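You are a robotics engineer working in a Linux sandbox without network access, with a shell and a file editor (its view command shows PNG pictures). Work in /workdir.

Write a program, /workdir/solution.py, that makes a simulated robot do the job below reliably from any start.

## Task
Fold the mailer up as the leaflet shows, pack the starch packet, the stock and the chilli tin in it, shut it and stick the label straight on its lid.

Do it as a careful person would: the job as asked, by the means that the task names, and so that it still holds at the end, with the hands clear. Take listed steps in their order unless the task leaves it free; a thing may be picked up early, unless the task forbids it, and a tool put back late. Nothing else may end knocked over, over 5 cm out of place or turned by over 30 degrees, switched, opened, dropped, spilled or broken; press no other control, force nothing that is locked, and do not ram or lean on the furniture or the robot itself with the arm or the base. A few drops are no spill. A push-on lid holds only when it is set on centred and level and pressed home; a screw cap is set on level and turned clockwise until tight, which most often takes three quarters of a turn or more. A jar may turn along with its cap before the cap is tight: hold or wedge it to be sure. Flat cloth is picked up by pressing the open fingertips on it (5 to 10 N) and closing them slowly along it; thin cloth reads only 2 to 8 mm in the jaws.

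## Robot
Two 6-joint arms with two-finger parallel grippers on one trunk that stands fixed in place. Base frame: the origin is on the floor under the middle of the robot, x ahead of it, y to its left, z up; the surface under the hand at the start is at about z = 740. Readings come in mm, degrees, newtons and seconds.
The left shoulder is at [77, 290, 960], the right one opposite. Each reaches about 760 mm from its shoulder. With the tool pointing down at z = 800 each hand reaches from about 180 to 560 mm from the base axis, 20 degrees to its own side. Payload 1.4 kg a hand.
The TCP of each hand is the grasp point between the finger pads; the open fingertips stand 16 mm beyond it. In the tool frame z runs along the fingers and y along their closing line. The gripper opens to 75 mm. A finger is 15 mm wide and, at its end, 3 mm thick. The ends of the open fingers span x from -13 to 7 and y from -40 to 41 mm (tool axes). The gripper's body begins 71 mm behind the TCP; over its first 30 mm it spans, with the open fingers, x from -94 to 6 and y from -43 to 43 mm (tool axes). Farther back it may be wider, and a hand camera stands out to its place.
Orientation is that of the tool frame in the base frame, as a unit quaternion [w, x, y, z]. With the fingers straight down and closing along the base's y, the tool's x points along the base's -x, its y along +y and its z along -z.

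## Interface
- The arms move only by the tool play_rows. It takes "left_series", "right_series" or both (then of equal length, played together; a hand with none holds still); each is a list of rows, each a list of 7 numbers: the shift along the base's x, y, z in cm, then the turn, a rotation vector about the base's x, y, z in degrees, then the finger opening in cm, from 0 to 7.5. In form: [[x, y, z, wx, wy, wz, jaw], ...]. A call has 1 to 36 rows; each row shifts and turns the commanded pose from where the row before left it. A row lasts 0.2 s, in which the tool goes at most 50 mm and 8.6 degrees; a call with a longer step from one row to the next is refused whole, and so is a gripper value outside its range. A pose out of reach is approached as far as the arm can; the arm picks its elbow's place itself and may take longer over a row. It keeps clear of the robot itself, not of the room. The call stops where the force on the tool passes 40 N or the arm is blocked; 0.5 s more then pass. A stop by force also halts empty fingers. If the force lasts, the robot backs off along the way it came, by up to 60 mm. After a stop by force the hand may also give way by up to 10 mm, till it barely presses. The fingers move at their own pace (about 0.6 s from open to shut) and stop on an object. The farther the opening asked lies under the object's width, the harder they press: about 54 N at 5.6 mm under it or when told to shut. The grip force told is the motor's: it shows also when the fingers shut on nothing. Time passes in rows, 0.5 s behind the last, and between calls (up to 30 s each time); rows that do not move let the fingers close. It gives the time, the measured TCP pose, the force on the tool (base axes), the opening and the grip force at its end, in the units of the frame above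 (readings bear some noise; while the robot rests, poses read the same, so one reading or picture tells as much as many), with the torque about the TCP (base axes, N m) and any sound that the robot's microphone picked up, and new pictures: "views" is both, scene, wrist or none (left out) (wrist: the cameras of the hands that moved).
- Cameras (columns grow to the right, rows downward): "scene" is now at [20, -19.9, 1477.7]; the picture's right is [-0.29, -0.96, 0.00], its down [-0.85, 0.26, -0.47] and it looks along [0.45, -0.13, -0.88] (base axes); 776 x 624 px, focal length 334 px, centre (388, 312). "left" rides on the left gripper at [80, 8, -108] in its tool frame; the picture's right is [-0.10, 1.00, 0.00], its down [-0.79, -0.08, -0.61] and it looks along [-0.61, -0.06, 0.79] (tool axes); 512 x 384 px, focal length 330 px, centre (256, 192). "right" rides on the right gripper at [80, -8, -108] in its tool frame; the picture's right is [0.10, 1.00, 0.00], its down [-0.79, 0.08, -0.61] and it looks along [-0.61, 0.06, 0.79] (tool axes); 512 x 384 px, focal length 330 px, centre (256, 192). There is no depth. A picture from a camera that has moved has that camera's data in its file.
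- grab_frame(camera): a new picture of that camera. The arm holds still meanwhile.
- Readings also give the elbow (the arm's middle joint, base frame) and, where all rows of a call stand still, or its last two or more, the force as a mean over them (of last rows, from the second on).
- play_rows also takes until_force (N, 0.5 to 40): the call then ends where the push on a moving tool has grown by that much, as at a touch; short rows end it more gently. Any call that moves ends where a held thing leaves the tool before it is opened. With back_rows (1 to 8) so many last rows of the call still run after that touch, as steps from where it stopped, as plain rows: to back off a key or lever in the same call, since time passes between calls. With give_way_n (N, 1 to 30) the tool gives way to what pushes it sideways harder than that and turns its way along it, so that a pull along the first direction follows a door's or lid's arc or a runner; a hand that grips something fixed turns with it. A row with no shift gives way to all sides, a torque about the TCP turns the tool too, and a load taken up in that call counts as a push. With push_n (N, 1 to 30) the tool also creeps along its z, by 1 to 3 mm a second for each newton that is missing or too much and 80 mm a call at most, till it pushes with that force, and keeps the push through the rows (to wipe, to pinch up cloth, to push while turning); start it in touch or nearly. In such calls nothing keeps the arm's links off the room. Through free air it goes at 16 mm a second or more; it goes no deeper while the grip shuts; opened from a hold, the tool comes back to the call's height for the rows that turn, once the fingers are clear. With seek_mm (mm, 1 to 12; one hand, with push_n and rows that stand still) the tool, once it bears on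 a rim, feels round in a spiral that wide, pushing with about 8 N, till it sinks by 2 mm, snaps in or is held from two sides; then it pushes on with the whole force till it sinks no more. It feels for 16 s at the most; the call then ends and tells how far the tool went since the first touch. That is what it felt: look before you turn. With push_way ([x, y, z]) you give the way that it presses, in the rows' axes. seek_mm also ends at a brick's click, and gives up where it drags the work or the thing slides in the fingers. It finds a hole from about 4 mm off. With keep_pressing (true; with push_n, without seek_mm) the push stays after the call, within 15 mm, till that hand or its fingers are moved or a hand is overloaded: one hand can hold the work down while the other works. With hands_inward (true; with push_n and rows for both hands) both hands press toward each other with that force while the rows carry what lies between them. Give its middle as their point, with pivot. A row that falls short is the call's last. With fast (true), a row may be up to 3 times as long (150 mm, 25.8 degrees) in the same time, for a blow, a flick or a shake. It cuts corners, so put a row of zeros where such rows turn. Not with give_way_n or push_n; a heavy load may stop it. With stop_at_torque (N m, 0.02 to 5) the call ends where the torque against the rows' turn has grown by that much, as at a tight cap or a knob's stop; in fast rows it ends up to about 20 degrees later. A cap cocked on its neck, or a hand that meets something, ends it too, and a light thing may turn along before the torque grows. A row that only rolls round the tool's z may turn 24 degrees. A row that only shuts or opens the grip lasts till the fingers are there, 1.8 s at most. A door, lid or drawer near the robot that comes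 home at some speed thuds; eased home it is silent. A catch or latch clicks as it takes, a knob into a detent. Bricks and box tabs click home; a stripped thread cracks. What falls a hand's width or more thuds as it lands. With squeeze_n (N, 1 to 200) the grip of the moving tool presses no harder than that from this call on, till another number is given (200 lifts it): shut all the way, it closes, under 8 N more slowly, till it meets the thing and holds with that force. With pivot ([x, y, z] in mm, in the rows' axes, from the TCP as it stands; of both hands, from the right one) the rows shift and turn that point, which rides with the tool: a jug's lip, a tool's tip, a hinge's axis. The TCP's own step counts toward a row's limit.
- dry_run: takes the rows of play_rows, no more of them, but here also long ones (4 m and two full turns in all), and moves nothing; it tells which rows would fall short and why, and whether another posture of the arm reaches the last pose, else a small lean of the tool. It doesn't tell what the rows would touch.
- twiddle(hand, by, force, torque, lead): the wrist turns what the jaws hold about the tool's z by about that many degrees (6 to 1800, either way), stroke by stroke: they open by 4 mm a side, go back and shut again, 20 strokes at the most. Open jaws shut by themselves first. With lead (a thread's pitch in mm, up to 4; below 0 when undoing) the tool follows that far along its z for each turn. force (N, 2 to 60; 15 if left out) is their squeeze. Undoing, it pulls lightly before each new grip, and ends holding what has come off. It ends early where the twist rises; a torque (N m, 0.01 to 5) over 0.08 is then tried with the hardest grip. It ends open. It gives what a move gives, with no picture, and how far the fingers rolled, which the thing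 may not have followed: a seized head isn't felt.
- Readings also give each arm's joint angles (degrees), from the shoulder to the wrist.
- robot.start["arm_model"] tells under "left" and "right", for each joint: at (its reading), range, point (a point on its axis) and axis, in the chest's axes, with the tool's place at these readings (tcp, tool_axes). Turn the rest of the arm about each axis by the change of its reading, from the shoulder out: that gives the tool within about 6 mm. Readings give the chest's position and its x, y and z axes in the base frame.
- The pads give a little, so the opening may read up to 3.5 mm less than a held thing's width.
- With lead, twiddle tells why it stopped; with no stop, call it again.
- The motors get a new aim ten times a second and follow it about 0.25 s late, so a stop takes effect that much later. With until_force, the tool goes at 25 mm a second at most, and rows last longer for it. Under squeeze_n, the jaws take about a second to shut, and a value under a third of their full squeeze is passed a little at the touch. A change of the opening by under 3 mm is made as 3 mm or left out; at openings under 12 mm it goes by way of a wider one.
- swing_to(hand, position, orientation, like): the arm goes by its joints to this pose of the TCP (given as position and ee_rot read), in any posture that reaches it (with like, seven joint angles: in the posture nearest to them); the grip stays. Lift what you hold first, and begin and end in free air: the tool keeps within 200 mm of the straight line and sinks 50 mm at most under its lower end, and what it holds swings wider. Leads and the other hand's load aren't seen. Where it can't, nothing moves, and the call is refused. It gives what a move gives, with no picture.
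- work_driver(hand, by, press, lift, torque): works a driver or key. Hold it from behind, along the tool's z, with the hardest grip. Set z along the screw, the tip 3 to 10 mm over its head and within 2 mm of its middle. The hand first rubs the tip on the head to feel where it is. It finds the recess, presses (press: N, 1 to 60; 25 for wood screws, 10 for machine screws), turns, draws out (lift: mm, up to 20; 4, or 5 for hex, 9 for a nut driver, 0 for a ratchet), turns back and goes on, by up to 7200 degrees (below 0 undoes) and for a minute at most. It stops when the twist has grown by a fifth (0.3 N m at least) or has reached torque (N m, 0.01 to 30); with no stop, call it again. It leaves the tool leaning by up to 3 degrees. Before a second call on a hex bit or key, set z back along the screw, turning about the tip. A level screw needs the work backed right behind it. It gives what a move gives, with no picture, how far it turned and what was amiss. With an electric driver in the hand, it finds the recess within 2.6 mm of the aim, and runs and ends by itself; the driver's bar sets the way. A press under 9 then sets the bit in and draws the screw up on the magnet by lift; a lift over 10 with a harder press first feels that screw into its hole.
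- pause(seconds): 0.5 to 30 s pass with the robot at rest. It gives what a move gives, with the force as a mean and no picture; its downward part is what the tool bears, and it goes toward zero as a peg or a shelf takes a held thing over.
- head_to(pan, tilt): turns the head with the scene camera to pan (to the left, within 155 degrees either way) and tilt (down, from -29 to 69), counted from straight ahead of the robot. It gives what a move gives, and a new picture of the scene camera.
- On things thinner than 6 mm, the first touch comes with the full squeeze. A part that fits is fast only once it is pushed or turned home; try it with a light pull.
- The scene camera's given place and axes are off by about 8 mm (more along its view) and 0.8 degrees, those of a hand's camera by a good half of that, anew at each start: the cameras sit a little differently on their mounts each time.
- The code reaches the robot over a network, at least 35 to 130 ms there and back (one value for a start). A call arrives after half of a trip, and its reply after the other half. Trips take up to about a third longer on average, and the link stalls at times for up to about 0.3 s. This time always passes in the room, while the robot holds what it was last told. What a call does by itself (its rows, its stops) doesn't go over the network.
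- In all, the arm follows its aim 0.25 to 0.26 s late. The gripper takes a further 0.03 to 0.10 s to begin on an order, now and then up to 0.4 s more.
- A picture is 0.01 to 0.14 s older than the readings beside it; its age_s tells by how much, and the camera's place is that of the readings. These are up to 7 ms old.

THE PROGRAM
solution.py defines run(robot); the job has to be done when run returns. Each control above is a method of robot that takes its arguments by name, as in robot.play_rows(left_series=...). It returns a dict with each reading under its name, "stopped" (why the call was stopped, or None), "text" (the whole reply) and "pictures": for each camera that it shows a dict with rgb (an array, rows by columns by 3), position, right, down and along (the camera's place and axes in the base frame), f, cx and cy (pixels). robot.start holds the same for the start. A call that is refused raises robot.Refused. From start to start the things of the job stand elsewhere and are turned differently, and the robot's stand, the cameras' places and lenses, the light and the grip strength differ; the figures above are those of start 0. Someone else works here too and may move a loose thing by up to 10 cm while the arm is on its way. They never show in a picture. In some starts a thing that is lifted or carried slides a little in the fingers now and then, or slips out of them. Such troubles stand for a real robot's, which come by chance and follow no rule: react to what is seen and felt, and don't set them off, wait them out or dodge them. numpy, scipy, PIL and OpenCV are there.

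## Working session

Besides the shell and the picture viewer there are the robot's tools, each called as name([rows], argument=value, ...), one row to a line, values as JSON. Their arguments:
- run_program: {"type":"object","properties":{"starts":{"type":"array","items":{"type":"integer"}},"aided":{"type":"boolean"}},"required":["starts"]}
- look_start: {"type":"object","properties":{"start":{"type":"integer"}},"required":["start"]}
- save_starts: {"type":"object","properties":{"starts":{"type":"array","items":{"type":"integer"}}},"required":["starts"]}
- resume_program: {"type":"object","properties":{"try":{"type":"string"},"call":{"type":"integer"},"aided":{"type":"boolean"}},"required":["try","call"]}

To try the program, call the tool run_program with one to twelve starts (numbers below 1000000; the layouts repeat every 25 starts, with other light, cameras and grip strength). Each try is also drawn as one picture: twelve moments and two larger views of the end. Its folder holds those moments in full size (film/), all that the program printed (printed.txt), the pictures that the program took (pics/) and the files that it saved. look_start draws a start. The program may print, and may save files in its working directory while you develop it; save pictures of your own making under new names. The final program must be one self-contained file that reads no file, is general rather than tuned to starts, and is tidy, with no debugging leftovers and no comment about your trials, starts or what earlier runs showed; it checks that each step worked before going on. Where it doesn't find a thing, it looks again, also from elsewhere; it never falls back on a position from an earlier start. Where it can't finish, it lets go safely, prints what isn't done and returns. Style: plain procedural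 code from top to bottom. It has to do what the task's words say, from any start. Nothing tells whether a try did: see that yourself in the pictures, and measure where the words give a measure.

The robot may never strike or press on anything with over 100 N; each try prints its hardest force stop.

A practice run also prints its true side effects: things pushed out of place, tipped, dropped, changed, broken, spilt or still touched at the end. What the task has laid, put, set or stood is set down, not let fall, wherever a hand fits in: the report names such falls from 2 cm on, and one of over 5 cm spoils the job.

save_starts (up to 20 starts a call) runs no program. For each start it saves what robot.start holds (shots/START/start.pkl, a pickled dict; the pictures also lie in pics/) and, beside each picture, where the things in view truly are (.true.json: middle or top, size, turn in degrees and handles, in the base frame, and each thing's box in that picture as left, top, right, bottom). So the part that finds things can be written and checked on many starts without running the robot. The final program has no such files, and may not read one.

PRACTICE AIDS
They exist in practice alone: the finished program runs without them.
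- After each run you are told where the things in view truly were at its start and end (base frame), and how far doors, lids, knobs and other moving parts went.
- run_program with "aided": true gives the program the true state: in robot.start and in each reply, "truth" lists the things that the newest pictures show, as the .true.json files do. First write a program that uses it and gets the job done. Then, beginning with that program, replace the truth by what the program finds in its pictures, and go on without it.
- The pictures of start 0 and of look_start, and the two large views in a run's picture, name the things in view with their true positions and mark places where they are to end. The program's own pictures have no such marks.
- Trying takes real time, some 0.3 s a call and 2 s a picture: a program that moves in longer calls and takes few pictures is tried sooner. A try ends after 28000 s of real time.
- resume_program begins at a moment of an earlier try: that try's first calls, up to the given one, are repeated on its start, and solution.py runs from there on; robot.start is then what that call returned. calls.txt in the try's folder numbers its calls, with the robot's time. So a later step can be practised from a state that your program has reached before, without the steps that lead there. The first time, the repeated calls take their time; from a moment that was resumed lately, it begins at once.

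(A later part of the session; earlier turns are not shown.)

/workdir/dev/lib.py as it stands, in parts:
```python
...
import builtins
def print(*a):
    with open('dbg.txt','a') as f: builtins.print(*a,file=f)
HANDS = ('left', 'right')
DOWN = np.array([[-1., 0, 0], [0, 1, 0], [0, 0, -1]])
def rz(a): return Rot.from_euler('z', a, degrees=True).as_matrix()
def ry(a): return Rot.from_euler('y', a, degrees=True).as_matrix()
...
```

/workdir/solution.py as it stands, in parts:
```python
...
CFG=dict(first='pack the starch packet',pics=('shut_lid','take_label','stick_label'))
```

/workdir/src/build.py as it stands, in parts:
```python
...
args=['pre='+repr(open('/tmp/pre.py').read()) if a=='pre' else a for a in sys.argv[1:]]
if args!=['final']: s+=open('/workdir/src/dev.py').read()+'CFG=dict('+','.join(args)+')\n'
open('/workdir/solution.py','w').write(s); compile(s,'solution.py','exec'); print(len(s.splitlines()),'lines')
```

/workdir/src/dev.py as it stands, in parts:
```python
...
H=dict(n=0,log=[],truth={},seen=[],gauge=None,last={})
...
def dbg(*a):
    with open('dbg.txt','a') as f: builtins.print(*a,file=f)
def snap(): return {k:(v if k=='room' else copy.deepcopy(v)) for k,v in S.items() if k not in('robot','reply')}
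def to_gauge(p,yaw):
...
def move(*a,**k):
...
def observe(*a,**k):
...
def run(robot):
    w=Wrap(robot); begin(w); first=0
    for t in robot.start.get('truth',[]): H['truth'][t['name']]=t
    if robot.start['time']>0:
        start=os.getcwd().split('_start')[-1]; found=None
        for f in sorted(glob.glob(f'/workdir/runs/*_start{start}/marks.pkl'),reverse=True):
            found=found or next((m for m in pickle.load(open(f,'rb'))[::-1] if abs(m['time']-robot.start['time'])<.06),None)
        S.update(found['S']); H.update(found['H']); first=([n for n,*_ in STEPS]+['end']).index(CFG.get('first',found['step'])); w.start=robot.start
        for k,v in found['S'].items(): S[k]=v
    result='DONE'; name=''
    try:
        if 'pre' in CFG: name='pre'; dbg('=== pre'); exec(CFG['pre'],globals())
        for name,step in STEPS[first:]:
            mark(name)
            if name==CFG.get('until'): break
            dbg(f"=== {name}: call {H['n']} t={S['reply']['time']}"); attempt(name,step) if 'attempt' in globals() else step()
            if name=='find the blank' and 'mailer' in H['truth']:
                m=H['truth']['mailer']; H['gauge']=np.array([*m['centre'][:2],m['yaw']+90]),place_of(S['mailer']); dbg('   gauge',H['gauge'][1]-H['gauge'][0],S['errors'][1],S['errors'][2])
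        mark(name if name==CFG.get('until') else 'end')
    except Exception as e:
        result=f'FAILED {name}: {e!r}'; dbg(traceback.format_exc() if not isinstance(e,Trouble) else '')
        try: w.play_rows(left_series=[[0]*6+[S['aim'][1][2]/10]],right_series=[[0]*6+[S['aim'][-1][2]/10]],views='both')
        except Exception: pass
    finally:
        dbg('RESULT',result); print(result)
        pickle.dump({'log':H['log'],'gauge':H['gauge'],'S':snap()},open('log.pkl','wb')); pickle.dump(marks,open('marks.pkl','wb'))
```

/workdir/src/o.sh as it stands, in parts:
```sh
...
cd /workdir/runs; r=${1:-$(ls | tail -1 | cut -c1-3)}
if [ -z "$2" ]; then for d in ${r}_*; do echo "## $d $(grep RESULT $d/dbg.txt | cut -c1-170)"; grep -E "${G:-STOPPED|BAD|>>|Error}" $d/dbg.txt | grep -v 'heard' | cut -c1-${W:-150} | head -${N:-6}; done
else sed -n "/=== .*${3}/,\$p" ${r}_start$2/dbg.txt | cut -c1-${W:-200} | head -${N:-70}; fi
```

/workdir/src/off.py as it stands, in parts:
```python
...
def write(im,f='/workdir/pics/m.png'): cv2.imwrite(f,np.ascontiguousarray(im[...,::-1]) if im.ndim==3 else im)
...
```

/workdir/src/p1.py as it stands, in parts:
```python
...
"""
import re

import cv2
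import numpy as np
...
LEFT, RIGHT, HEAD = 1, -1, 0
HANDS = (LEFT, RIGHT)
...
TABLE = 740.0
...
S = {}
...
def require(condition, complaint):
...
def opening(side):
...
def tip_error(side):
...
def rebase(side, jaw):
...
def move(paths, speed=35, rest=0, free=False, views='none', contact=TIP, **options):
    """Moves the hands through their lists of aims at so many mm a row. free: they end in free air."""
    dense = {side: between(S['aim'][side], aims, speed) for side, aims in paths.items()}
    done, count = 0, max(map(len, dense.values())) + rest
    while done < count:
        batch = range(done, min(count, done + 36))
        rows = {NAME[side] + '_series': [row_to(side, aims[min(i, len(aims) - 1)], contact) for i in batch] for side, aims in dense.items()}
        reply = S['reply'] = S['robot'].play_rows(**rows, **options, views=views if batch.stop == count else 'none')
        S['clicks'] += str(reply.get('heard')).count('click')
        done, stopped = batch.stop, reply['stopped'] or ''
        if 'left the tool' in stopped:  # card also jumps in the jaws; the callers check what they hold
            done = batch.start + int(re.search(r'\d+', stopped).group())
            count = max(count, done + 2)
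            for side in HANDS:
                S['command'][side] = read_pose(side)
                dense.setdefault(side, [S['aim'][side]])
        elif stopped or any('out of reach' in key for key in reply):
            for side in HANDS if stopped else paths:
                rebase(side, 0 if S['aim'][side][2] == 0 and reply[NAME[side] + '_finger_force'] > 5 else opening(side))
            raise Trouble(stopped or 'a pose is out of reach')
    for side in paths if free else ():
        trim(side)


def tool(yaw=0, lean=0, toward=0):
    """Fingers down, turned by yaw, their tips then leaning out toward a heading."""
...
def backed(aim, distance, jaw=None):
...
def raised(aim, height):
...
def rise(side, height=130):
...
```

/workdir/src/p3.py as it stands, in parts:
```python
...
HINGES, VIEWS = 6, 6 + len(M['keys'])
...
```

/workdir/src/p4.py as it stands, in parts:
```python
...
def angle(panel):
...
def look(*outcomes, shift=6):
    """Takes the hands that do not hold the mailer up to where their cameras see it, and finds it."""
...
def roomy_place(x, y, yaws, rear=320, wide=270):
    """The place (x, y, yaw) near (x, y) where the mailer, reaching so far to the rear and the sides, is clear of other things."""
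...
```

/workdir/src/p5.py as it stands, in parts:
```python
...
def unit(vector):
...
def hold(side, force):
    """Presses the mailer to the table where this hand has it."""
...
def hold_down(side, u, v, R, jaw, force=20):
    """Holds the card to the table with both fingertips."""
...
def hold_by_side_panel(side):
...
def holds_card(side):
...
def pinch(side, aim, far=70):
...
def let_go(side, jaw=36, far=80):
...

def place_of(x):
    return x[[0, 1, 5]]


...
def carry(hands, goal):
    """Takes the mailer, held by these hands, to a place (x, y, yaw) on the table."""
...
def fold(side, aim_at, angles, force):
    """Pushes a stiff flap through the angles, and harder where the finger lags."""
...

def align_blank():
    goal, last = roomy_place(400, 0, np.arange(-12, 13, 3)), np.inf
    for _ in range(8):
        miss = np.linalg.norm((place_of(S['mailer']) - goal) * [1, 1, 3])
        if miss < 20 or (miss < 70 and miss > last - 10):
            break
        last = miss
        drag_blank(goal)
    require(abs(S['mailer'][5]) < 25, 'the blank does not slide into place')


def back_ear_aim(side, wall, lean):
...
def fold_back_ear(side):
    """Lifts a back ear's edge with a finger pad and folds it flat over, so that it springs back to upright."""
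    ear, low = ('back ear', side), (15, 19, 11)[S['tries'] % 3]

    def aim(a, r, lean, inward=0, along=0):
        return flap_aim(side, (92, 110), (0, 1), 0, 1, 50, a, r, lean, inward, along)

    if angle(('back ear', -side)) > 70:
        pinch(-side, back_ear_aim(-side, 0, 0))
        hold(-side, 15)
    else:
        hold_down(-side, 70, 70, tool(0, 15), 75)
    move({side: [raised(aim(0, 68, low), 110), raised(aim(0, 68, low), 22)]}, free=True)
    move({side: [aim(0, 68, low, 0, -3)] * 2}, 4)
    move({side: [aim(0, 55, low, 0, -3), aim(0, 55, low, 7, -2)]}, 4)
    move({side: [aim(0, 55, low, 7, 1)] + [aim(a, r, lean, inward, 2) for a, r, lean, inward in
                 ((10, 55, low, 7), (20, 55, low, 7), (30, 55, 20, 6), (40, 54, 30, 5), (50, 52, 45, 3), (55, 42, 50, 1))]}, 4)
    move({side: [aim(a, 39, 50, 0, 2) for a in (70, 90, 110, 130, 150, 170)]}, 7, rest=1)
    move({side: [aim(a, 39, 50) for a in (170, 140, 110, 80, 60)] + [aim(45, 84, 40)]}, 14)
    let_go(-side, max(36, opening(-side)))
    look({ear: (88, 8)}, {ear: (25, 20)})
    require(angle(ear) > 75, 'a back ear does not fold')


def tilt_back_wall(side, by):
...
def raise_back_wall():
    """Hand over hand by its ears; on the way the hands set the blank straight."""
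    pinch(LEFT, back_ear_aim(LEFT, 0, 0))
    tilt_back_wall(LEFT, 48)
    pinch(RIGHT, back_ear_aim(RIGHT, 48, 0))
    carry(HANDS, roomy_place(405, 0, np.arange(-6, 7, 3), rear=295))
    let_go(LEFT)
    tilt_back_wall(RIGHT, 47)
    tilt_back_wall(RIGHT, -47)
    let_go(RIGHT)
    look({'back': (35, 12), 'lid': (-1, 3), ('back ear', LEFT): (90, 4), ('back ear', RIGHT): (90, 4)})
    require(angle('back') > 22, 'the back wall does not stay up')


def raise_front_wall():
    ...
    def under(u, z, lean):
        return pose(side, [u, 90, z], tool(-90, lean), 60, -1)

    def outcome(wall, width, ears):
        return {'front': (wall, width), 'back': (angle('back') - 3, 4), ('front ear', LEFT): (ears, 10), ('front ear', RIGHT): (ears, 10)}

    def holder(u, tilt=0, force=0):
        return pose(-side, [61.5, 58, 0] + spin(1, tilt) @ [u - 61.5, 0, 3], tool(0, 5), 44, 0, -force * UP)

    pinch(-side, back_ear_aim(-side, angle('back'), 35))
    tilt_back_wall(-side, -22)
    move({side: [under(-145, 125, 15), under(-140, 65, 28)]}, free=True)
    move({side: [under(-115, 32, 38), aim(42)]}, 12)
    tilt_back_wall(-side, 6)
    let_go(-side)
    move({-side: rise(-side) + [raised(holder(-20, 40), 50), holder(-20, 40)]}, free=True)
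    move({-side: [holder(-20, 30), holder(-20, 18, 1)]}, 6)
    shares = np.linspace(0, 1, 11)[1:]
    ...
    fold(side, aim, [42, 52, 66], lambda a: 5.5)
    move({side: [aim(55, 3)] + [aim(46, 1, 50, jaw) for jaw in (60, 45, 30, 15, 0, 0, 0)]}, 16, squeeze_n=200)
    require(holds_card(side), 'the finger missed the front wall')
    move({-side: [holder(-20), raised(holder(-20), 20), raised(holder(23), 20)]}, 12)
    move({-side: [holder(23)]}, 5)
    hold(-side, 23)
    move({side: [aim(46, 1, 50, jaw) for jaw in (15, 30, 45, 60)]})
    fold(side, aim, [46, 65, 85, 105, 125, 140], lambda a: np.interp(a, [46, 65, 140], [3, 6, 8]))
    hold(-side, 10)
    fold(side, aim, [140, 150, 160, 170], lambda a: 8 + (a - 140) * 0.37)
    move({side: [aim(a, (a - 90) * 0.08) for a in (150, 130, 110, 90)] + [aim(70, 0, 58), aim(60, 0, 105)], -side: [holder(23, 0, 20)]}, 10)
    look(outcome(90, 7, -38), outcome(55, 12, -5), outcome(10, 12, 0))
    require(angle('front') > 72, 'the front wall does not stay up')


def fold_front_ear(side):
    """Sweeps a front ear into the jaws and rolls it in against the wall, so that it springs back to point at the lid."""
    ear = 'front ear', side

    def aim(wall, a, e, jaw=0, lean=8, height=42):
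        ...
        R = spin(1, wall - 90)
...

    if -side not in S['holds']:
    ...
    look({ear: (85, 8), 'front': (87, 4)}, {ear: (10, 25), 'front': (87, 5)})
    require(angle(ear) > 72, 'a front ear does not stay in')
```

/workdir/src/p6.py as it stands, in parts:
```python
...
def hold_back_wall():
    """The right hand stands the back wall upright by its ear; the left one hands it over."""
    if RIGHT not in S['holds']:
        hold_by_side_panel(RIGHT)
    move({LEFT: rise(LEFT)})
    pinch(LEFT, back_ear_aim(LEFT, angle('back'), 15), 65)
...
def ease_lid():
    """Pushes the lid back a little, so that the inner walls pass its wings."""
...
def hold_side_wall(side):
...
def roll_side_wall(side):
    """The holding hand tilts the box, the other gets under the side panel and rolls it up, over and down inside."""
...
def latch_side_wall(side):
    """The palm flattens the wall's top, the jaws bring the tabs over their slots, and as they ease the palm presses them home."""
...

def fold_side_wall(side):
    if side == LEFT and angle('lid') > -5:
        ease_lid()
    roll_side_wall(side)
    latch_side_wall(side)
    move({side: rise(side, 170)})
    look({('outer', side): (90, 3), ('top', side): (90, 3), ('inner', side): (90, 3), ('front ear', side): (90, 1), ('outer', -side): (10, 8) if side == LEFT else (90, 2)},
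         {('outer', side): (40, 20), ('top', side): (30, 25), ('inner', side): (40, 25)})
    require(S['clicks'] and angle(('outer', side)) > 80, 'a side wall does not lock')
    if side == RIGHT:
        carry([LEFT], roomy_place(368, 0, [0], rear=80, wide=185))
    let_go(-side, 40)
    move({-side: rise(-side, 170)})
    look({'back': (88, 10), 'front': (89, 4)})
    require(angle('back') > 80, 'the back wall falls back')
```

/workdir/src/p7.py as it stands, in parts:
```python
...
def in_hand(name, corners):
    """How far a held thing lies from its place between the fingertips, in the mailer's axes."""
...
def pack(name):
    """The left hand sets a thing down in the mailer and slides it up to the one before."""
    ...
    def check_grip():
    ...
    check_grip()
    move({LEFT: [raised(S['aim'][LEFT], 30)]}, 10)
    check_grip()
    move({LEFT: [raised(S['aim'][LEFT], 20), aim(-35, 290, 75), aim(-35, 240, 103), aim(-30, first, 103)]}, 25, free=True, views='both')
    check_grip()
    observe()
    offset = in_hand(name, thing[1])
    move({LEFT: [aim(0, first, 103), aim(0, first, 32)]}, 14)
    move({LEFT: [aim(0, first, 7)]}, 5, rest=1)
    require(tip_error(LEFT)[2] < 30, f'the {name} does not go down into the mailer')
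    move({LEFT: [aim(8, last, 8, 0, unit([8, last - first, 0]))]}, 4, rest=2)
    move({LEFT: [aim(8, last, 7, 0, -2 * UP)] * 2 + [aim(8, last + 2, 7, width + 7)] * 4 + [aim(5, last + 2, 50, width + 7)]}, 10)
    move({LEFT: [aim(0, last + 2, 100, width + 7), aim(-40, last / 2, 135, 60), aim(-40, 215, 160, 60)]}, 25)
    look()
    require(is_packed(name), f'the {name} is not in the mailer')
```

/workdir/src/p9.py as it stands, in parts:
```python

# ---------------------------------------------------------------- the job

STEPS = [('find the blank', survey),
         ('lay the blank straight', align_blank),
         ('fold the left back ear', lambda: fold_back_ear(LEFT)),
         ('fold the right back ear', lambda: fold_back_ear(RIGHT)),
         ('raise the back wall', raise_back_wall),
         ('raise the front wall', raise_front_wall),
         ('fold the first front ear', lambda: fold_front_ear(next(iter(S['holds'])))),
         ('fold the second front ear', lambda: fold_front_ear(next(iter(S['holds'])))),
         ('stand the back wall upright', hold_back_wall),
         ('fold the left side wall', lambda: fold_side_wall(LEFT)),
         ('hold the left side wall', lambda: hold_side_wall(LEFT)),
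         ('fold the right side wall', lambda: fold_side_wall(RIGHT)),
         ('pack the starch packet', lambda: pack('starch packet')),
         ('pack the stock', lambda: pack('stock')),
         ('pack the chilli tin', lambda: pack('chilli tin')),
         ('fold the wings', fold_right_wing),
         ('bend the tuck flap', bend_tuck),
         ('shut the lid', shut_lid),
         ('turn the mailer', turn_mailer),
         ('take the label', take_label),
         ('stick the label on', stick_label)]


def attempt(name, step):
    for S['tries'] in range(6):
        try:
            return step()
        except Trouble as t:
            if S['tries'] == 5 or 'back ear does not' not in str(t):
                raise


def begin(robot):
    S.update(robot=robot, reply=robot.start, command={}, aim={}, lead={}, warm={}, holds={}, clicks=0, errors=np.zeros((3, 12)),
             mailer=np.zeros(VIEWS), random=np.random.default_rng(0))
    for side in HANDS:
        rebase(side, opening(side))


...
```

```bash
cd /workdir && python3 - <<'E'
p=open('src/p5.py').read()
p=p.replace("""    if angle(('back ear', -side)) > 70:
        pinch(-side, back_ear_aim(-side, 0, 0))""","""    if angle(ear) > 75:
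        return
    align_blank(70)
    if angle(('back ear', -side)) > 70:
        pinch(-side, back_ear_aim(-side, 0, 0))""")
p=p.replace("""def align_blank():
    goal, last = roomy_place(400, 0, np.arange(-12, 13, 3)), np.inf
    for _ in range(8):
        miss = np.linalg.norm((place_of(S['mailer']) - goal) * [1, 1, 3])
        if miss < 20 or (miss < 70 and miss > last - 10):""","""def align_blank(tolerance=20):
    goal, last = roomy_place(400, 0, np.arange(-12, 13, 3)), np.inf
    for _ in range(8):
        miss = np.linalg.norm((place_of(S['mailer']) - goal) * [1, 1, 3])
        if miss < tolerance or (miss < 70 and miss > last - 10):""")
p=p.replace("""    pinch(LEFT, back_ear_aim(LEFT, 0, 0))
    tilt_back_wall(LEFT, 48)
""","""    if angle('back') > 22:
        return
    align_blank(70)
    pinch(LEFT, back_ear_aim(LEFT, angle('back'), 0))
    tilt_back_wall(LEFT, 48 - angle('back'))
""")
old=p[p.index("    pinch(-side, back_ear_aim(-side, angle('back'), 35))"):p.index("    hold(-side, 10)\n")]
new='''    if angle('front') > 72:
        return
    if angle('front') < 40:
        release()
        pinch(-side, back_ear_aim(-side, angle('back'), 35))
        tilt_back_wall(-side, -22)
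        move({side: [under(-145, 125, 15), under(-140, 65, 28)]}, free=True)
        move({side: [under(-115, 32, 38), aim(42)]}, 12)
        tilt_back_wall(-side, 6)
        let_go(-side)
        move({-side: rise(-side) + [raised(holder(-20, 40), 50), holder(-20, 40)]}, free=True)
        move({-side: [holder(-20, 30), holder(-20, 18, 1)]}, 6)
        shares = np.linspace(0, 1, 11)[1:]
        move({-side: [holder(-20, 18 * (1 - share), 1 + 13 * share) for share in shares], side: [aim(42, 4.5 * share) for share in shares]}, 10)
        hold(-side, 20)
        fold(side, aim, [42, 52, 66], lambda a: 5.5)
        move({side: [aim(55, 3)] + [aim(46, 1, 50, jaw) for jaw in (60, 45, 30, 15, 0, 0, 0)]}, 16, squeeze_n=200)
        require(holds_card(side), 'the finger missed the front wall')
        move({-side: [holder(-20), raised(holder(-20), 20), raised(holder(23), 20)]}, 12)
        move({-side: [holder(23)]}, 5)
        hold(-side, 23)
        move({side: [aim(46, 1, 50, jaw) for jaw in (15, 30, 45, 60)]})
    else:
        release()
        hold_down(-side, 23, 58, tool(0, 5), 44, 23)
        move({side: rise(side) + [under(-150, 125, 15), under(-145, 65, 28)]}, free=True)
        move({side: [under(-125, 32, 38), aim(38)]}, 12)
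    fold(side, aim, [46, 65, 85, 105, 125, 140], lambda a: np.interp(a, [46, 65, 140], [3, 6, 8]))
'''
p=p.replace(old,new)
p=p.replace('''def place_of(x):''','''def withdraw(side):
    """Opens a hand and draws it back and up from wherever it has got to."""
    S['holds'].pop(side, None)
    rebase(side, opening(side))
    aim, jaw = S['aim'][side], max(36, opening(side))
    if aim[0][2] < TABLE + 170 or jaw > aim[2]:
        with suppress(Trouble):
            move({side: [backed(aim, 0, jaw)] * 3 + [backed(aim, 60, jaw)]}, 15)
    with suppress(Trouble):
        move({side: rise(side, 170)}, 20)


def release():
    for side in list(S['holds']):
        let_go(side, max(36, opening(side)))
        move({side: rise(side, 170)})


def place_of(x):''')
p=p.replace('''    require(angle(ear) > 72, 'a front ear does not stay in')
''','''    require(angle(ear) > 72, 'a front ear does not stay in')


def fold_front_ears():
    first = next(iter(S['holds']), LEFT)
    for side in (first, -first):
        if angle(('front ear', side)) <= 72:
            fold_front_ear(side)
''')
open('src/p5.py','w').write(p)

p=open('src/p1.py').read()
p=p.replace("import re\n","import re\nfrom contextlib import suppress\n")
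p=p.replace("""        reply = S['reply'] = S['robot'].play_rows(**rows, **options, views=views if batch.stop == count else 'none')
""","""        reply = S['reply'] = S['robot'].play_rows(**rows, **options, views=views if batch.stop == count else 'none')
""")
open('src/p1.py','w').write(p)

p=open('src/p6.py').read()
p=p.replace('''    if RIGHT not in S['holds']:
        hold_by_side_panel(RIGHT)
    move({LEFT: rise(LEFT)})''','''    if RIGHT in S['holds'] and holds_card(RIGHT):
        if angle('back') > 70:
            return
        release()
    if RIGHT not in S['holds']:
        hold_by_side_panel(RIGHT)
    move({LEFT: rise(LEFT)})''')
old=p[p.index("def fold_side_wall(side):"):]
new='''def fold_side_wall(side):
    if side == LEFT:
        hold_back_wall()
        if angle('lid') > -5:
            ease_lid()
    elif LEFT not in S['holds']:
        hold_side_wall(LEFT)
    roll_side_wall(side)
    latch_side_wall(side)
    move({side: rise(side, 170)})
    look({('outer', side): (90, 3), ('top', side): (90, 3), ('inner', side): (90, 3), ('front ear', side): (90, 1), ('outer', -side): (10, 8) if side == LEFT else (90, 2)},
         {('outer', side): (40, 20), ('top', side): (30, 25), ('inner', side): (40, 25)})
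    require(S['clicks'] and angle(('outer', side)) > 80, 'a side wall does not lock')
    if side == RIGHT:
        carry([LEFT], roomy_place(368, 0, [0], rear=80, wide=185))
    let_go(-side, 40)
    move({-side: rise(-side, 170)})
    look({'back': (88, 10), 'front': (89, 4)})
    require(angle('back') > 80, 'the back wall falls back')
'''
p=p.replace(old,new)
open('src/p6.py','w').write(p)

p=open('src/p7.py').read()
old=p[p.index("    move({LEFT: [raised(S['aim'][LEFT], 30)]}, 10)"):]
new='''    try:
        move({LEFT: [raised(S['aim'][LEFT], 30)]}, 10)
        check_grip()
        move({LEFT: [raised(S['aim'][LEFT], 20), aim(-35, 290, 75), aim(-35, 240, 103), aim(-30, first, 103)]}, 25, free=True, views='both')
        check_grip()
        observe()
        offset = in_hand(name, thing[1])
        move({LEFT: [aim(0, first, 103), aim(0, first, 32)]}, 14)
        move({LEFT: [aim(0, first, 7)]}, 5, rest=1)
        require(tip_error(LEFT)[2] < 30, f'the {name} does not go down into the mailer')
    except Trouble:
        if abs(opening(LEFT) - width) < 7:
            move({LEFT: rise(LEFT, 125) + [aim(-35, 240, 110), raised(backed(grip, 0, 0), 60)]}, 25, free=True)
            move({LEFT: [backed(grip, 0, 0)] * 3 + [grip] * 4}, 7)
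        raise
'''+p[p.index("    move({LEFT: [aim(8, last, 8, 0, unit("):]
p=p.replace(old,new)
open('src/p7.py','w').write(p)

open('src/p9.py','w').write('''

# ---------------------------------------------------------------- the job

def both(name):
    return [(name, side) for side in HANDS]


def side_panels(side):
    return [(name, side) for name in ('outer', 'top', 'inner')]


# what is to be done, the step that does it, and the creases that may have moved when it goes wrong
STEPS = [('find the blank', survey, []),
         ('lay the blank straight', align_blank, []),
         ('fold the left back ear', lambda: fold_back_ear(LEFT), both('back ear')),
         ('fold the right back ear', lambda: fold_back_ear(RIGHT), both('back ear')),
         ('raise the back wall', raise_back_wall, ['back']),
         ('raise the front wall', raise_front_wall, ['front', 'back']),
         ('fold the front ears', fold_front_ears, both('front ear')),
         ('fold the left side wall', lambda: fold_side_wall(LEFT), ['back'] + side_panels(LEFT)),
         ('fold the right side wall', lambda: fold_side_wall(RIGHT), side_panels(RIGHT)),
         ('pack the starch packet', lambda: pack('starch packet'), ['lid']),
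         ('pack the stock', lambda: pack('stock'), ['lid']),
         ('pack the chilli tin', lambda: pack('chilli tin'), ['lid']),
         ('fold the wings', fold_right_wing, ['lid'] + both('wing')),
         ('bend the tuck flap', bend_tuck, ['tuck']),
         ('shut the lid', shut_lid, ['lid', 'tuck']),
         ('turn the mailer', turn_mailer, []),
         ('take the label', take_label, []),
         ('stick the label on', stick_label, [])]


def recover(loose):
    """Frees the working hand, makes the other one hold the mailer again, and looks at what has become of it."""
    for side in HANDS:
        held = S['holds'].get(side)
        if held and (held[2] > 0 or opening(side) > 0.8):
            continue
        withdraw(side)
    for side, held in S['holds'].items():
        move({side: [held]}, 6, rest=2)
    if angle('front') > 40 > angle(('outer', LEFT)) and not S['holds']:
        hold_by_side_panel(RIGHT)  # until a side wall locks, the lid's weight tips the blank back
    if 'room' in S:
        look({panel: (angle(panel), 8) for panel in loose}, {panel: (45, 28) for panel in loose}, shift=15)


def attempt(name, step, loose):
    for S['tries'] in range(5):
        try:
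            if S['tries']:
                recover(loose)
            step()
            return True
        except (Trouble, S['robot'].Refused) as trouble:
            print(f'{name}: {trouble}')
    return False


def begin(robot):
    S.update(robot=robot, reply=robot.start, command={}, aim={}, lead={}, warm={}, holds={}, clicks=0, errors=np.zeros((3, 12)),
             mailer=np.zeros(VIEWS), random=np.random.default_rng(0))
    for side in HANDS:
        rebase(side, opening(side))


def run(robot):
    begin(robot)
    for number, step in enumerate(STEPS):
        if not attempt(*step):
            for side in HANDS:
                withdraw(side)
            print('Not done:', ', '.join(name for name, *_ in STEPS[number:]))
            return
    print('The mailer is folded, packed, shut and labelled.')
''')
p=open('src/dev.py').read()
p=p.replace("for name,step in STEPS[first:]:","for name,step,loose in STEPS[first:]:")
p=p.replace("""; attempt(name,step) if 'attempt' in globals() else step()""","""; require(attempt(name,step,loose),'gave up')""")
p=p.replace("def snap():","""def print(*a):
    if a and str(a[0]).startswith(('DONE','FAILED')): builtins.print(*a); return
    dbg('   TROUBLE',*a); H['troubles']=H.get('troubles',[])+[str(a[0])]
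    if sum(t.split(':')[0]==str(a[0]).split(':')[0] for t in H['troubles'])>=CFG.get('tries',5)+2*('back ear' in str(a[0])): raise RuntimeError(a[0])
def snap():""")
p=p.replace("if not isinstance(e,Trouble) else","if not isinstance(e,(Trouble,RuntimeError)) else")
open('src/dev.py','w').write(p)
p=open('src/o.sh').read().replace("STOPPED|BAD","TROUBLE|BAD")
open('src/o.sh','w').write(p)
E
grep -n "def fold_front_ear(side)" -A22 src/p5.py | head -5; python3 src/build.py override=False tries=2; nproc; free -g | head -2; df -h /workdir | tail -1
```

```text
248:def fold_front_ear(side):
249-    """Sweeps a front ear into the jaws and rolls it in against the wall, so that it springs back to point at the lid."""
250-    ear = 'front ear', side
251-
252-    def aim(wall, a, e, jaw=0, lean=8, height=42):
1709 lines
2
               total        used        free      shared  buff/cache   available
Mem:               3           0           3           0           0           3
/dev/vda        252G  4.4G   77G   6% /
```

run_program(starts=[100,101,103,105,108,111,112,113,116,120,121,123], aided=true)

```text
start 100: the program ran to its end; ended at 243 s after 74 calls; force stops 0; side effects: kit box left side is still touched; kit box left inner is still touched; picture: runs/080_start100/film.png
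truly, at the start (base frame, mm): mailer middle [338.0, -129.0, 741.0], turned -72.0 degrees; starch packet middle [336.0, 230.0, 754.0], turned -79.0 degrees; mailer inside top [342.0, -128.0, 743.0], turned -72.0 degrees; stock middle [425.0, 241.0, 754.0], turned -79.0 degrees; chilli tin middle [246.0, 218.0, 754.0], turned -82.0 degrees; label middle [290.0, -497.0, 815.0], turned -88.0 degrees; mailer left inner wall middle [268.0, 89.0, 741.0], turned to 0.0 degrees (shut 90.0, open 0.0); mailer left wall top middle [280.0, 51.0, 741.0], turned to 0.0 degrees (shut 90.0, open 0.0); mailer front wall middle [245.0, -159.0, 741.0], turned to 0.0 degrees (shut 90.0, open 0.0); mailer left outer wall middle [292.0, 13.0, 741.0], turned to 0.0 degrees (shut 90.0, open 0.0); mailer right front ear middle [288.0, -290.0, 741.0], turned to -0.0 degrees (shut 90.0, open 0.0); mailer left front ear middle [204.0, -28.0, 741.0], turned to -0.0 degrees (shut 90.0, open 0.0); mailer left back ear middle [388.0, 31.0, 741.0], turned to 0.0 degrees (shut 90.0, open 0.0); mailer right outer wall middle [384.0, -272.0, 741.0], turned to 0.0 degrees (shut 90.0, open 0.0); white goods tray middle [333.0, 229.0, 747.0], turned -82.0 degrees; mailer back wall middle [431.0, -99.0, 741.0], turned to -0.0 degrees (shut 90.0, open 0.0)
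truly, at the end (base frame, mm): mailer middle [361.0, -132.0, 742.0], turned -89.0 degrees; starch packet middle [336.0, 231.0, 754.0], turned -79.0 degrees; mailer inside top [365.0, -132.0, 743.0], turned -89.0 degrees; stock middle [425.0, 242.0, 754.0], turned -79.0 degrees; chilli tin middle [246.0, 219.0, 754.0], turned -82.0 degrees; label middle [290.0, -497.0, 815.0], turned -88.0 degrees; mailer left wall top middle [358.0, 57.0, 741.0], turned to -0.0 degrees (shut 90.0, open 0.0); mailer left outer wall middle [358.0, 18.0, 741.0], turned to -0.0 degrees (shut 90.0, open 0.0); mailer left inner wall middle [357.0, 97.0, 741.0], turned to 0.1 degrees (shut 90.0, open 0.0); mailer right front ear middle [268.0, -272.0, 742.0], turned to 0.8 degrees (shut 90.0, open 0.0); mailer left front ear middle [262.0, 3.0, 742.0], turned to 0.1 degrees (shut 90.0, open 0.0); mailer right outer wall middle [364.0, -282.0, 742.0], turned to -0.0 degrees (shut 90.0, open 0.0); mailer right wall top middle [365.0, -322.0, 742.0], turned to 0.2 degrees (shut 90.0, open 0.0); mailer right inner wall middle [366.0, -361.0, 742.0], turned to -0.2 degrees (shut 90.0, open 0.0); mailer left back ear middle [434.0, -21.0, 784.0], turned to 89.6 degrees (shut 90.0, open 0.0); mailer right back ear middle [439.0, -240.0, 784.0], turned to 90.7 degrees (shut 90.0, open 0.0)
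truly, parts that move: mailer left inner wall turns from 90 (shut) to 0 (open) degrees: 0 at the start, 0 to 0.1 on the way, 0.1 at the end; mailer left wall top turns from 90 (shut) to 0 (open) degrees: 0 at the start, -0.1 to 0 on the way, -0 at the end; mailer front wall turns from 90 (shut) to 0 (open) degrees: 0 at the start, 0 to 1 on the way, 0.7 at the end; mailer left outer wall turns from 90 (shut) to 0 (open) degrees: 0 at the start, 0 to 0.1 on the way, -0 at the end; mailer right front ear turns from 90 (shut) to 0 (open) degrees: -0 at the start, -0 to 0.8 on the way, 0.8 at the end; mailer left front ear turns from 90 (shut) to 0 (open) degrees: -0 at the start, -0 to 0.1 on the way, 0.1 at the end; mailer left back ear turns from 90 (shut) to 0 (open) degrees: 0 at the start, 0 to 172 on the way, 89.6 at the end; mailer right outer wall turns from 90 (shut) to 0 (open) degrees: 0 at the start, 0 to 0.3 on the way, -0 at the end
FAILED fold the front ears: RuntimeError('fold the front ears: the fingers missed a front ear')

start 101: the program ran to its end; ended at 831 s after 302 calls; force stops 0; side effects: none; picture: runs/080_start101/film.png
truly, at the start (base frame, mm): mailer middle [367.0, 38.0, 741.0], turned -87.0 degrees; starch packet middle [416.0, 452.0, 754.0], turned -77.0 degrees; mailer inside top [371.0, 38.0, 743.0], turned -87.0 degrees; stock middle [504.0, 468.0, 754.0], turned -77.0 degrees; chilli tin middle [327.0, 436.0, 754.0], turned -80.0 degrees; label middle [372.0, -374.0, 815.0], turned -75.0 degrees; label feeder middle [406.0, -364.0, 777.0], turned -75.0 degrees; mailer right inner wall middle [378.0, -191.0, 741.0], turned to 0.0 degrees (shut 90.0, open 0.0); mailer right wall top middle [376.0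, -151.0, 741.0], turned to 0.0 degrees (shut 90.0, open 0.0); mailer right outer wall middle [374.0, -112.0, 741.0], turned to 0.0 degrees (shut 90.0, open 0.0); mailer right back ear middle [470.0, -94.0, 741.0], turned to 0.0 degrees (shut 90.0, open 0.0); mailer right front ear middle [277.0, -104.0, 741.0], turned to -0.0 degrees (shut 90.0, open 0.0); mailer right lid wing middle [568.0, -81.0, 741.0], turned to 0.0 degrees (shut 90.0, open 0.0); white goods tray middle [414.0, 452.0, 747.0], turned -80.0 degrees; mailer back wall middle [465.0, 43.0, 741.0], turned to -0.0 degrees (shut 90.0, open 0.0); mailer front wall middle [269.0, 33.0, 741.0], turned to 0.0 degrees (shut 90.0, open 0.0)
truly, at the end (base frame, mm): mailer middle [388.0, -1.0, 741.0], turned -72.0 degrees; label middle [372.0, -374.0, 815.0], turned -75.0 degrees; mailer left wall top middle [355.0, 104.0, 815.0], turned to 87.2 degrees (shut 90.0, open 0.0); mailer left front ear middle [323.0, 94.0, 777.0], turned to 89.6 degrees (shut 90.0, open 0.0); mailer left outer wall middle [354.0, 107.0, 778.0], turned to 89.6 degrees (shut 90.0, open 0.0); mailer left inner wall middle [356.0, 100.0, 779.0], turned to 92.2 degrees (shut 90.0, open 0.0); mailer left lid wing middle [361.0, 91.0, 786.0], turned to 103.0 degrees (shut 90.0, open 0.0); mailer lid middle [389.0, -1.0, 812.0], turned to 91.2 degrees (shut 90.0, open 0.0); mailer front wall middle [329.0, -20.0, 778.0], turned to 89.3 degrees (shut 90.0, open 0.0); mailer tuck flap middle [332.0, -19.0, 777.0], turned to 88.5 degrees (shut 90.0, open 0.0); mailer back wall middle [446.0, 17.0, 778.0], turned to 91.0 degrees (shut 90.0, open 0.0); label feeder middle [406.0, -364.0, 777.0], turned -75.0 degrees; white goods tray middle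 [413.0, 452.0, 747.0], turned -80.0 degrees; mailer right wall top middle [422.0, -106.0, 815.0], turned to 90.2 degrees (shut 90.0, open 0.0); mailer right lid wing middle [419.0, -94.0, 785.0], turned to 98.3 degrees (shut 90.0, open 0.0); mailer right inner wall middle [421.0, -102.0, 779.0], turned to 89.2 degrees (shut 90.0, open 0.0)
truly, parts that move: mailer right inner wall turns from 90 (shut) to 0 (open) degrees: 0 at the start, -1.6 to 106.8 on the way, 89.2 at the end; mailer right wall top turns from 90 (shut) to 0 (open) degrees: 0 at the start, -2.1 to 98.5 on the way, 90.2 at the end; mailer right outer wall turns from 90 (shut) to 0 (open) degrees: 0 at the start, 0 to 90.4 on the way, 89.6 at the end; mailer right back ear turns from 90 (shut) to 0 (open) degrees: 0 at the start, 0 to 172 on the way, 89.5 at the end; mailer right front ear turns from 90 (shut) to 0 (open) degrees: -0 at the start, -69.5 to 163.1 on the way, 89.5 at the end; mailer right lid wing turns from 90 (shut) to 0 (open) degrees: 0 at the start, -0.1 to 172 on the way, 98.3 at the end; mailer back wall turns from 90 (shut) to 0 (open) degrees: -0 at the start, -0.3 to 92.2 on the way, 91 at the end; mailer front wall turns from 90 (shut) to 0 (open) degrees: 0 at the start, 0 to 159.8 on the way, 89.3 at the end
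FAILED take the label: RuntimeError('take the label: stopped in row 4 (right hand): the arm was blocked (forearm on something outside); the commanded pose is now the measured one')

start 103: the program ran to its end; ended at 469 s after 164 calls; force stops 0; side effects: kit box right back ear is still touched; kit box right inner is still touched; picture: runs/080_start103/film.png
truly, at the start (base frame, mm): mailer middle [410.0, 31.0, 741.0], turned -71.0 degrees; starch packet middle [449.0, 480.0, 754.0], turned -92.0 degrees; mailer inside top [414.0, 32.0, 743.0], turned -71.0 degrees; stock middle [538.0, 472.0, 754.0], turned -92.0 degrees; chilli tin middle [359.0, 489.0, 754.0], turned -95.0 degrees; label middle [405.0, -308.0, 815.0], turned -86.0 degrees; label feeder middle [440.0, -305.0, 777.0], turned -86.0 degrees; mailer right front ear middle [364.0, -131.0, 741.0], turned to -0.0 degrees (shut 90.0, open 0.0); mailer right inner wall middle [485.0, -185.0, 741.0], turned to 0.0 degrees (shut 90.0, open 0.0); white goods tray middle [446.0, 480.0, 747.0], turned -95.0 degrees; mailer right wall top middle [472.0, -148.0, 741.0], turned to 0.0 degrees (shut 90.0, open 0.0); mailer right outer wall middle [459.0, -111.0, 741.0], turned to 0.0 degrees (shut 90.0, open 0.0); mailer left inner wall middle [334.0, 247.0, 741.0], turned to 0.0 degrees (shut 90.0, open 0.0); mailer left wall top middle [347.0, 210.0, 741.0], turned to 0.0 degrees (shut 90.0, open 0.0)
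truly, at the end (base frame, mm): mailer middle [512.0, 46.0, 793.0], turned -132.0 degrees; starch packet middle [449.0, 480.0, 754.0], turned -92.0 degrees; mailer inside top [515.0, 42.0, 794.0], turned -132.0 degrees; stock middle [538.0, 472.0, 754.0], turned -92.0 degrees; mailer right back ear middle [461.0, -86.0, 774.0], turned to 51.8 degrees (shut 90.0, open 0.0); mailer right outer wall middle [419.0, -57.0, 743.0], turned to 23.5 degrees (shut 90.0, open 0.0); mailer right wall top middle [392.0, -87.0, 742.0], turned to 1.3 degrees (shut 90.0, open 0.0); mailer right front ear middle [406.0, -16.0, 779.0], turned to 86.5 degrees (shut 90.0, open 0.0); mailer right lid wing middle [478.0, -153.0, 849.0], turned to 0.1 degrees (shut 90.0, open 0.0); mailer right inner wall middle [366.0, -116.0, 741.0], turned to 0.7 degrees (shut 90.0, open 0.0); mailer left inner wall middle [651.0, 199.0, 891.0], turned to -0.1 degrees (shut 90.0, open 0.0); mailer back wall middle [555.0, -14.0, 825.0], turned to 73.2 degrees (shut 90.0, open 0.0); mailer left wall top middle [627.0, 173.0, 874.0], turned to 0.1 degrees (shut 90.0, open 0.0); mailer lid middle [556.0, -66.0, 905.0], turned to -8.1 degrees (shut 90.0, open 0.0); mailer left outer wall middle [603.0, 146.0, 857.0], turned to -0.2 degrees (shut 90.0, open 0.0); mailer front wall middle [453.0, 78.0, 825.0], turned to 84.3 degrees (shut 90.0, open 0.0)
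truly, parts that move: mailer right front ear turns from 90 (shut) to 0 (open) degrees: -0 at the start, -48.4 to 164.1 on the way, 86.5 at the end; mailer right inner wall turns from 90 (shut) to 0 (open) degrees: 0 at the start, -0.1 to 0.8 on the way, 0.7 at the end; mailer right wall top turns from 90 (shut) to 0 (open) degrees: 0 at the start, 0 to 1.3 on the way, 1.3 at the end; mailer right outer wall turns from 90 (shut) to 0 (open) degrees: 0 at the start, -0.1 to 27.5 on the way, 23.5 at the end; mailer left inner wall turns from 90 (shut) to 0 (open) degrees: 0 at the start, -0.1 to 0 on the way, -0.1 at the end; mailer left wall top turns from 90 (shut) to 0 (open) degrees: 0 at the start, 0 to 0.2 on the way, 0.1 at the end; mailer left outer wall turns from 90 (shut) to 0 (open) degrees: 0 at the start, -0.2 to 1.5 on the way, -0.2 at the end; mailer left back ear turns from 90 (shut) to 0 (open) degrees: 0 at the start, 0 to 172 on the way, 90.4 at the end
FAILED fold the left side wall: RuntimeError('fold the left side wall: a pose is out of reach')

start 105: the program ran to its end; ended at 417 s after 155 calls; force stops 0; side effects: kit box is still touched; picture: runs/080_start105/film.png
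truly, at the start (base frame, mm): mailer middle [452.0, -178.0, 741.0], turned -30.0 degrees; starch packet middle [394.0, 234.0, 754.0], turned -69.0 degrees; mailer inside top [454.0, -175.0, 743.0], turned -30.0 degrees; stock middle [478.0, 262.0, 754.0], turned -69.0 degrees; chilli tin middle [307.0, 206.0, 754.0], turned -72.0 degrees; label middle [375.0, -459.0, 815.0], turned -108.0 degrees; mailer left front ear middle [284.0, -192.0, 741.0], turned to -0.0 degrees (shut 90.0, open 0.0); mailer left outer wall middle [322.0, -102.0, 741.0], turned to 0.0 degrees (shut 90.0, open 0.0); mailer left wall top middle [288.0, -82.0, 741.0], turned to 0.0 degrees (shut 90.0, open 0.0); mailer left inner wall middle [254.0, -62.0, 741.0], turned to 0.0 degrees (shut 90.0, open 0.0); mailer front wall middle [402.0, -263.0, 741.0], turned to 0.0 degrees (shut 90.0, open 0.0); mailer left back ear middle [382.0, -25.0, 741.0], turned to 0.0 degrees (shut 90.0, open 0.0); mailer left lid wing middle [439.0, 55.0, 741.0], turned to 0.0 degrees (shut 90.0, open 0.0); white goods tray middle [391.0, 233.0, 747.0], turned -72.0 degrees; mailer back wall middle [501.0, -94.0, 741.0], turned to -0.0 degrees (shut 90.0, open 0.0); mailer right front ear middle [521.0, -331.0, 741.0], turned to -0.0 degrees (shut 90.0, open 0.0)
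truly, at the end (base frame, mm): mailer middle [444.0, -125.0, 741.0], turned -88.0 degrees; starch packet middle [390.0, 250.0, 754.0], turned -74.0 degrees; mailer inside top [448.0, -125.0, 743.0], turned -88.0 degrees; stock middle [476.0, 271.0, 754.0], turned -74.0 degrees; label middle [375.0, -459.0, 815.0], turned -108.0 degrees; mailer left back ear middle [517.0, -13.0, 784.0], turned to 90.0 degrees (shut 90.0, open 0.0); mailer left outer wall middle [439.0, 25.0, 742.0], turned to 0.0 degrees (shut 90.0, open 0.0); mailer back wall middle [536.0, -122.0, 761.0], turned to 32.8 degrees (shut 90.0, open 0.0); mailer front wall middle [356.0, -127.0, 767.0], turned to 44.3 degrees (shut 90.0, open 0.0); mailer left front ear middle [354.0, 10.0, 766.0], turned to 1.1 degrees (shut 90.0, open 0.0); mailer left wall top middle [438.0, 65.0, 742.0], turned to -0.0 degrees (shut 90.0, open 0.0); mailer left inner wall middle [437.0, 104.0, 742.0], turned to -0.0 degrees (shut 90.0, open 0.0); mailer lid middle [617.0, -120.0, 813.0], turned to -0.5 degrees (shut 90.0, open 0.0); mailer right back ear middle [523.0, -233.0, 784.0], turned to 88.0 degrees (shut 90.0, open 0.0); mailer left lid wing middle [613.0, 10.0, 813.0], turned to 0.7 degrees (shut 90.0, open 0.0); mailer right front ear middle [361.0, -265.0, 766.0], turned to 1.0 degrees (shut 90.0, open 0.0)
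truly, parts that move: mailer left front ear turns from 90 (shut) to 0 (open) degrees: -0 at the start, -0 to 1.2 on the way, 1.1 at the end; mailer left outer wall turns from 90 (shut) to 0 (open) degrees: 0 at the start, -0.2 to 3 on the way, 0 at the end; mailer left wall top turns from 90 (shut) to 0 (open) degrees: 0 at the start, -0.2 to 0 on the way, -0 at the end; mailer left inner wall turns from 90 (shut) to 0 (open) degrees: 0 at the start, -0.2 to 0 on the way, -0 at the end; mailer front wall turns from 90 (shut) to 0 (open) degrees: 0 at the start, 0 to 86.9 on the way, 44.3 at the end; mailer left back ear turns from 90 (shut) to 0 (open) degrees: 0 at the start, 0 to 172 on the way, 90 at the end; mailer left lid wing turns from 90 (shut) to 0 (open) degrees: 0 at the start, 0 to 0.8 on the way, 0.7 at the end; mailer back wall turns from 90 (shut) to 0 (open) degrees: -0 at the start, -0.1 to 89.7 on the way, 32.8 at the end
FAILED raise the front wall: RuntimeError('raise the front wall: the front wall does not stay up')

start 108: the program ran to its end; ended at 372 s after 128 calls; force stops 1, the hardest at 40 N; side effects: kit box right back ear is still touched; kit box right inner is still touched; picture: runs/080_start108/film.png
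truly, at the start (base frame, mm): mailer middle [310.0, 1.0, 741.0], turned -111.0 degrees; starch packet middle [358.0, 434.0, 754.0], turned -91.0 degrees; mailer inside top [314.0, 0.0, 743.0], turned -111.0 degrees; stock middle [446.0, 428.0, 754.0], turned -91.0 degrees; chilli tin middle [267.0, 441.0, 754.0], turned -94.0 degrees; label middle [303.0, -432.0, 815.0], turned -66.0 degrees; mailer front wall middle [219.0, 36.0, 741.0], turned to 0.0 degrees (shut 90.0, open 0.0); mailer right outer wall middle [256.0, -139.0, 741.0], turned to 0.0 degrees (shut 90.0, open 0.0); mailer right front ear middle [171.0, -93.0, 741.0], turned to -0.0 degrees (shut 90.0, open 0.0); mailer back wall middle [402.0, -34.0, 741.0], turned to -0.0 degrees (shut 90.0, open 0.0); mailer right wall top middle [242.0, -176.0, 741.0], turned to 0.0 degrees (shut 90.0, open 0.0); mailer right back ear middle [351.0, -162.0, 741.0], turned to 0.0 degrees (shut 90.0, open 0.0); mailer left inner wall middle [392.0, 215.0, 741.0], turned to 0.0 degrees (shut 90.0, open 0.0); mailer right inner wall middle [228.0, -213.0, 741.0], turned to 0.0 degrees (shut 90.0, open 0.0); mailer left front ear middle [269.0, 164.0, 741.0], turned to -0.0 degrees (shut 90.0, open 0.0); mailer left wall top middle [378.0, 178.0, 741.0], turned to 0.0 degrees (shut 90.0, open 0.0)
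truly, at the end (base frame, mm): mailer middle [531.0, 23.0, 782.0], turned -136.0 degrees; starch packet middle [358.0, 434.0, 754.0], turned -91.0 degrees; mailer inside top [533.0, 20.0, 784.0], turned -136.0 degrees; stock middle [446.0, 428.0, 754.0], turned -91.0 degrees; chilli tin middle [267.0, 441.0, 754.0], turned -94.0 degrees; label middle [303.0, -432.0, 815.0], turned -66.0 degrees; mailer right back ear middle [467.0, -106.0, 783.0], turned to 46.6 degrees (shut 90.0, open 0.0); mailer right outer wall middle [427.0, -77.0, 747.0], turned to 17.9 degrees (shut 90.0, open 0.0); mailer right wall top middle [398.0, -104.0, 747.0], turned to 0.1 degrees (shut 90.0, open 0.0); mailer right front ear middle [418.0, -29.0, 781.0], turned to 86.0 degrees (shut 90.0, open 0.0); mailer right lid wing middle [478.0, -158.0, 870.0], turned to -1.5 degrees (shut 90.0, open 0.0); mailer right inner wall middle [369.0, -131.0, 746.0], turned to -0.4 degrees (shut 90.0, open 0.0); mailer back wall middle [569.0, -34.0, 821.0], turned to 75.1 degrees (shut 90.0, open 0.0); mailer lid middle [565.0, -71.0, 910.0], turned to -7.5 degrees (shut 90.0, open 0.0); mailer front wall middle [476.0, 66.0, 811.0], turned to 82.9 degrees (shut 90.0, open 0.0); mailer tuck flap middle [566.0, -111.0, 994.0], turned to -1.4 degrees (shut 90.0, open 0.0)
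truly, parts that move: mailer front wall turns from 90 (shut) to 0 (open) degrees: 0 at the start, 0 to 146.7 on the way, 82.9 at the end; mailer right outer wall turns from 90 (shut) to 0 (open) degrees: 0 at the start, 0 to 28.7 on the way, 17.9 at the end; mailer right front ear turns from 90 (shut) to 0 (open) degrees: -0 at the start, -26.2 to 163.2 on the way, 86 at the end; mailer back wall turns from 90 (shut) to 0 (open) degrees: -0 at the start, -0.2 to 92.2 on the way, 75.1 at the end; mailer right wall top turns from 90 (shut) to 0 (open) degrees: 0 at the start, -0.2 to 1.1 on the way, 0.1 at the end; mailer right back ear turns from 90 (shut) to 0 (open) degrees: 0 at the start, -0.1 to 172 on the way, 46.6 at the end; mailer left inner wall turns from 90 (shut) to 0 (open) degrees: 0 at the start, -0.2 to 0 on the way, -0.1 at the end; mailer right inner wall turns from 90 (shut) to 0 (open) degrees: 0 at the start, -0.4 to 0.9 on the way, -0.4 at the end
FAILED fold the left side wall: RuntimeError('fold the left side wall: stopped in row 8 (right hand): the force on the tool passed its limit at 40 N (the readings are from after the stop); the commanded pose is now the measured one')

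start 111: the program ran to its end; ended at 249 s after 75 calls; force stops 0; side effects: kit box right side is still touched; kit box right inner is still touched; picture: runs/080_start111/film.png
truly, at the start (base frame, mm): mailer middle [298.0, -101.0, 741.0], turned -92.0 degrees; starch packet middle [366.0, 317.0, 754.0], turned -89.0 degrees; mailer inside top [302.0, -102.0, 743.0], turned -92.0 degrees; stock middle [455.0, 314.0, 754.0], turned -89.0 degrees; chilli tin middle [275.0, 320.0, 754.0], turned -92.0 degrees; label middle [364.0, -520.0, 815.0], turned -89.0 degrees; mailer left inner wall middle [305.0, 128.0, 741.0], turned to 0.0 degrees (shut 90.0, open 0.0); mailer left wall top middle [304.0, 88.0, 741.0], turned to 0.0 degrees (shut 90.0, open 0.0); mailer front wall middle [200.0, -98.0, 741.0], turned to 0.0 degrees (shut 90.0, open 0.0); mailer left outer wall middle [303.0, 49.0, 741.0], turned to 0.0 degrees (shut 90.0, open 0.0); mailer left front ear middle [206.0, 39.0, 741.0], turned to -0.0 degrees (shut 90.0, open 0.0); mailer back wall middle [396.0, -105.0, 741.0], turned to -0.0 degrees (shut 90.0, open 0.0); mailer left back ear middle [399.0, 33.0, 741.0], turned to 0.0 degrees (shut 90.0, open 0.0); mailer right front ear middle [197.0, -236.0, 741.0], turned to -0.0 degrees (shut 90.0, open 0.0); mailer right outer wall middle [293.0, -251.0, 741.0], turned to 0.0 degrees (shut 90.0, open 0.0); white goods tray middle [363.0, 317.0, 747.0], turned -92.0 degrees
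truly, at the end (base frame, mm): mailer middle [362.0, -44.0, 742.0], turned -93.0 degrees; starch packet middle [366.0, 317.0, 754.0], turned -89.0 degrees; mailer inside top [366.0, -44.0, 743.0], turned -93.0 degrees; stock middle [455.0, 314.0, 754.0], turned -89.0 degrees; chilli tin middle [275.0, 320.0, 754.0], turned -92.0 degrees; mailer right wall top middle [353.0, -234.0, 741.0], turned to 0.5 degrees (shut 90.0, open 0.0); mailer right outer wall middle [355.0, -194.0, 741.0], turned to -0.0 degrees (shut 90.0, open 0.0); mailer right inner wall middle [351.0, -273.0, 742.0], turned to 0.0 degrees (shut 90.0, open 0.0); mailer right front ear middle [259.0, -177.0, 742.0], turned to 0.1 degrees (shut 90.0, open 0.0); mailer right back ear middle [432.0, -157.0, 784.0], turned to 90.7 degrees (shut 90.0, open 0.0); mailer front wall middle [265.0, -40.0, 742.0], turned to 0.5 degrees (shut 90.0, open 0.0); mailer left inner wall middle [373.0, 185.0, 742.0], turned to 0.0 degrees (shut 90.0, open 0.0); mailer left wall top middle [371.0, 145.0, 742.0], turned to 0.0 degrees (shut 90.0, open 0.0); mailer right lid wing middle [528.0, -182.0, 815.0], turned to -0.3 degrees (shut 90.0, open 0.0); mailer back wall middle [454.0, -49.0, 762.0], turned to 34.2 degrees (shut 90.0, open 0.0); mailer left outer wall middle [369.0, 106.0, 742.0], turned to -0.0 degrees (shut 90.0, open 0.0)
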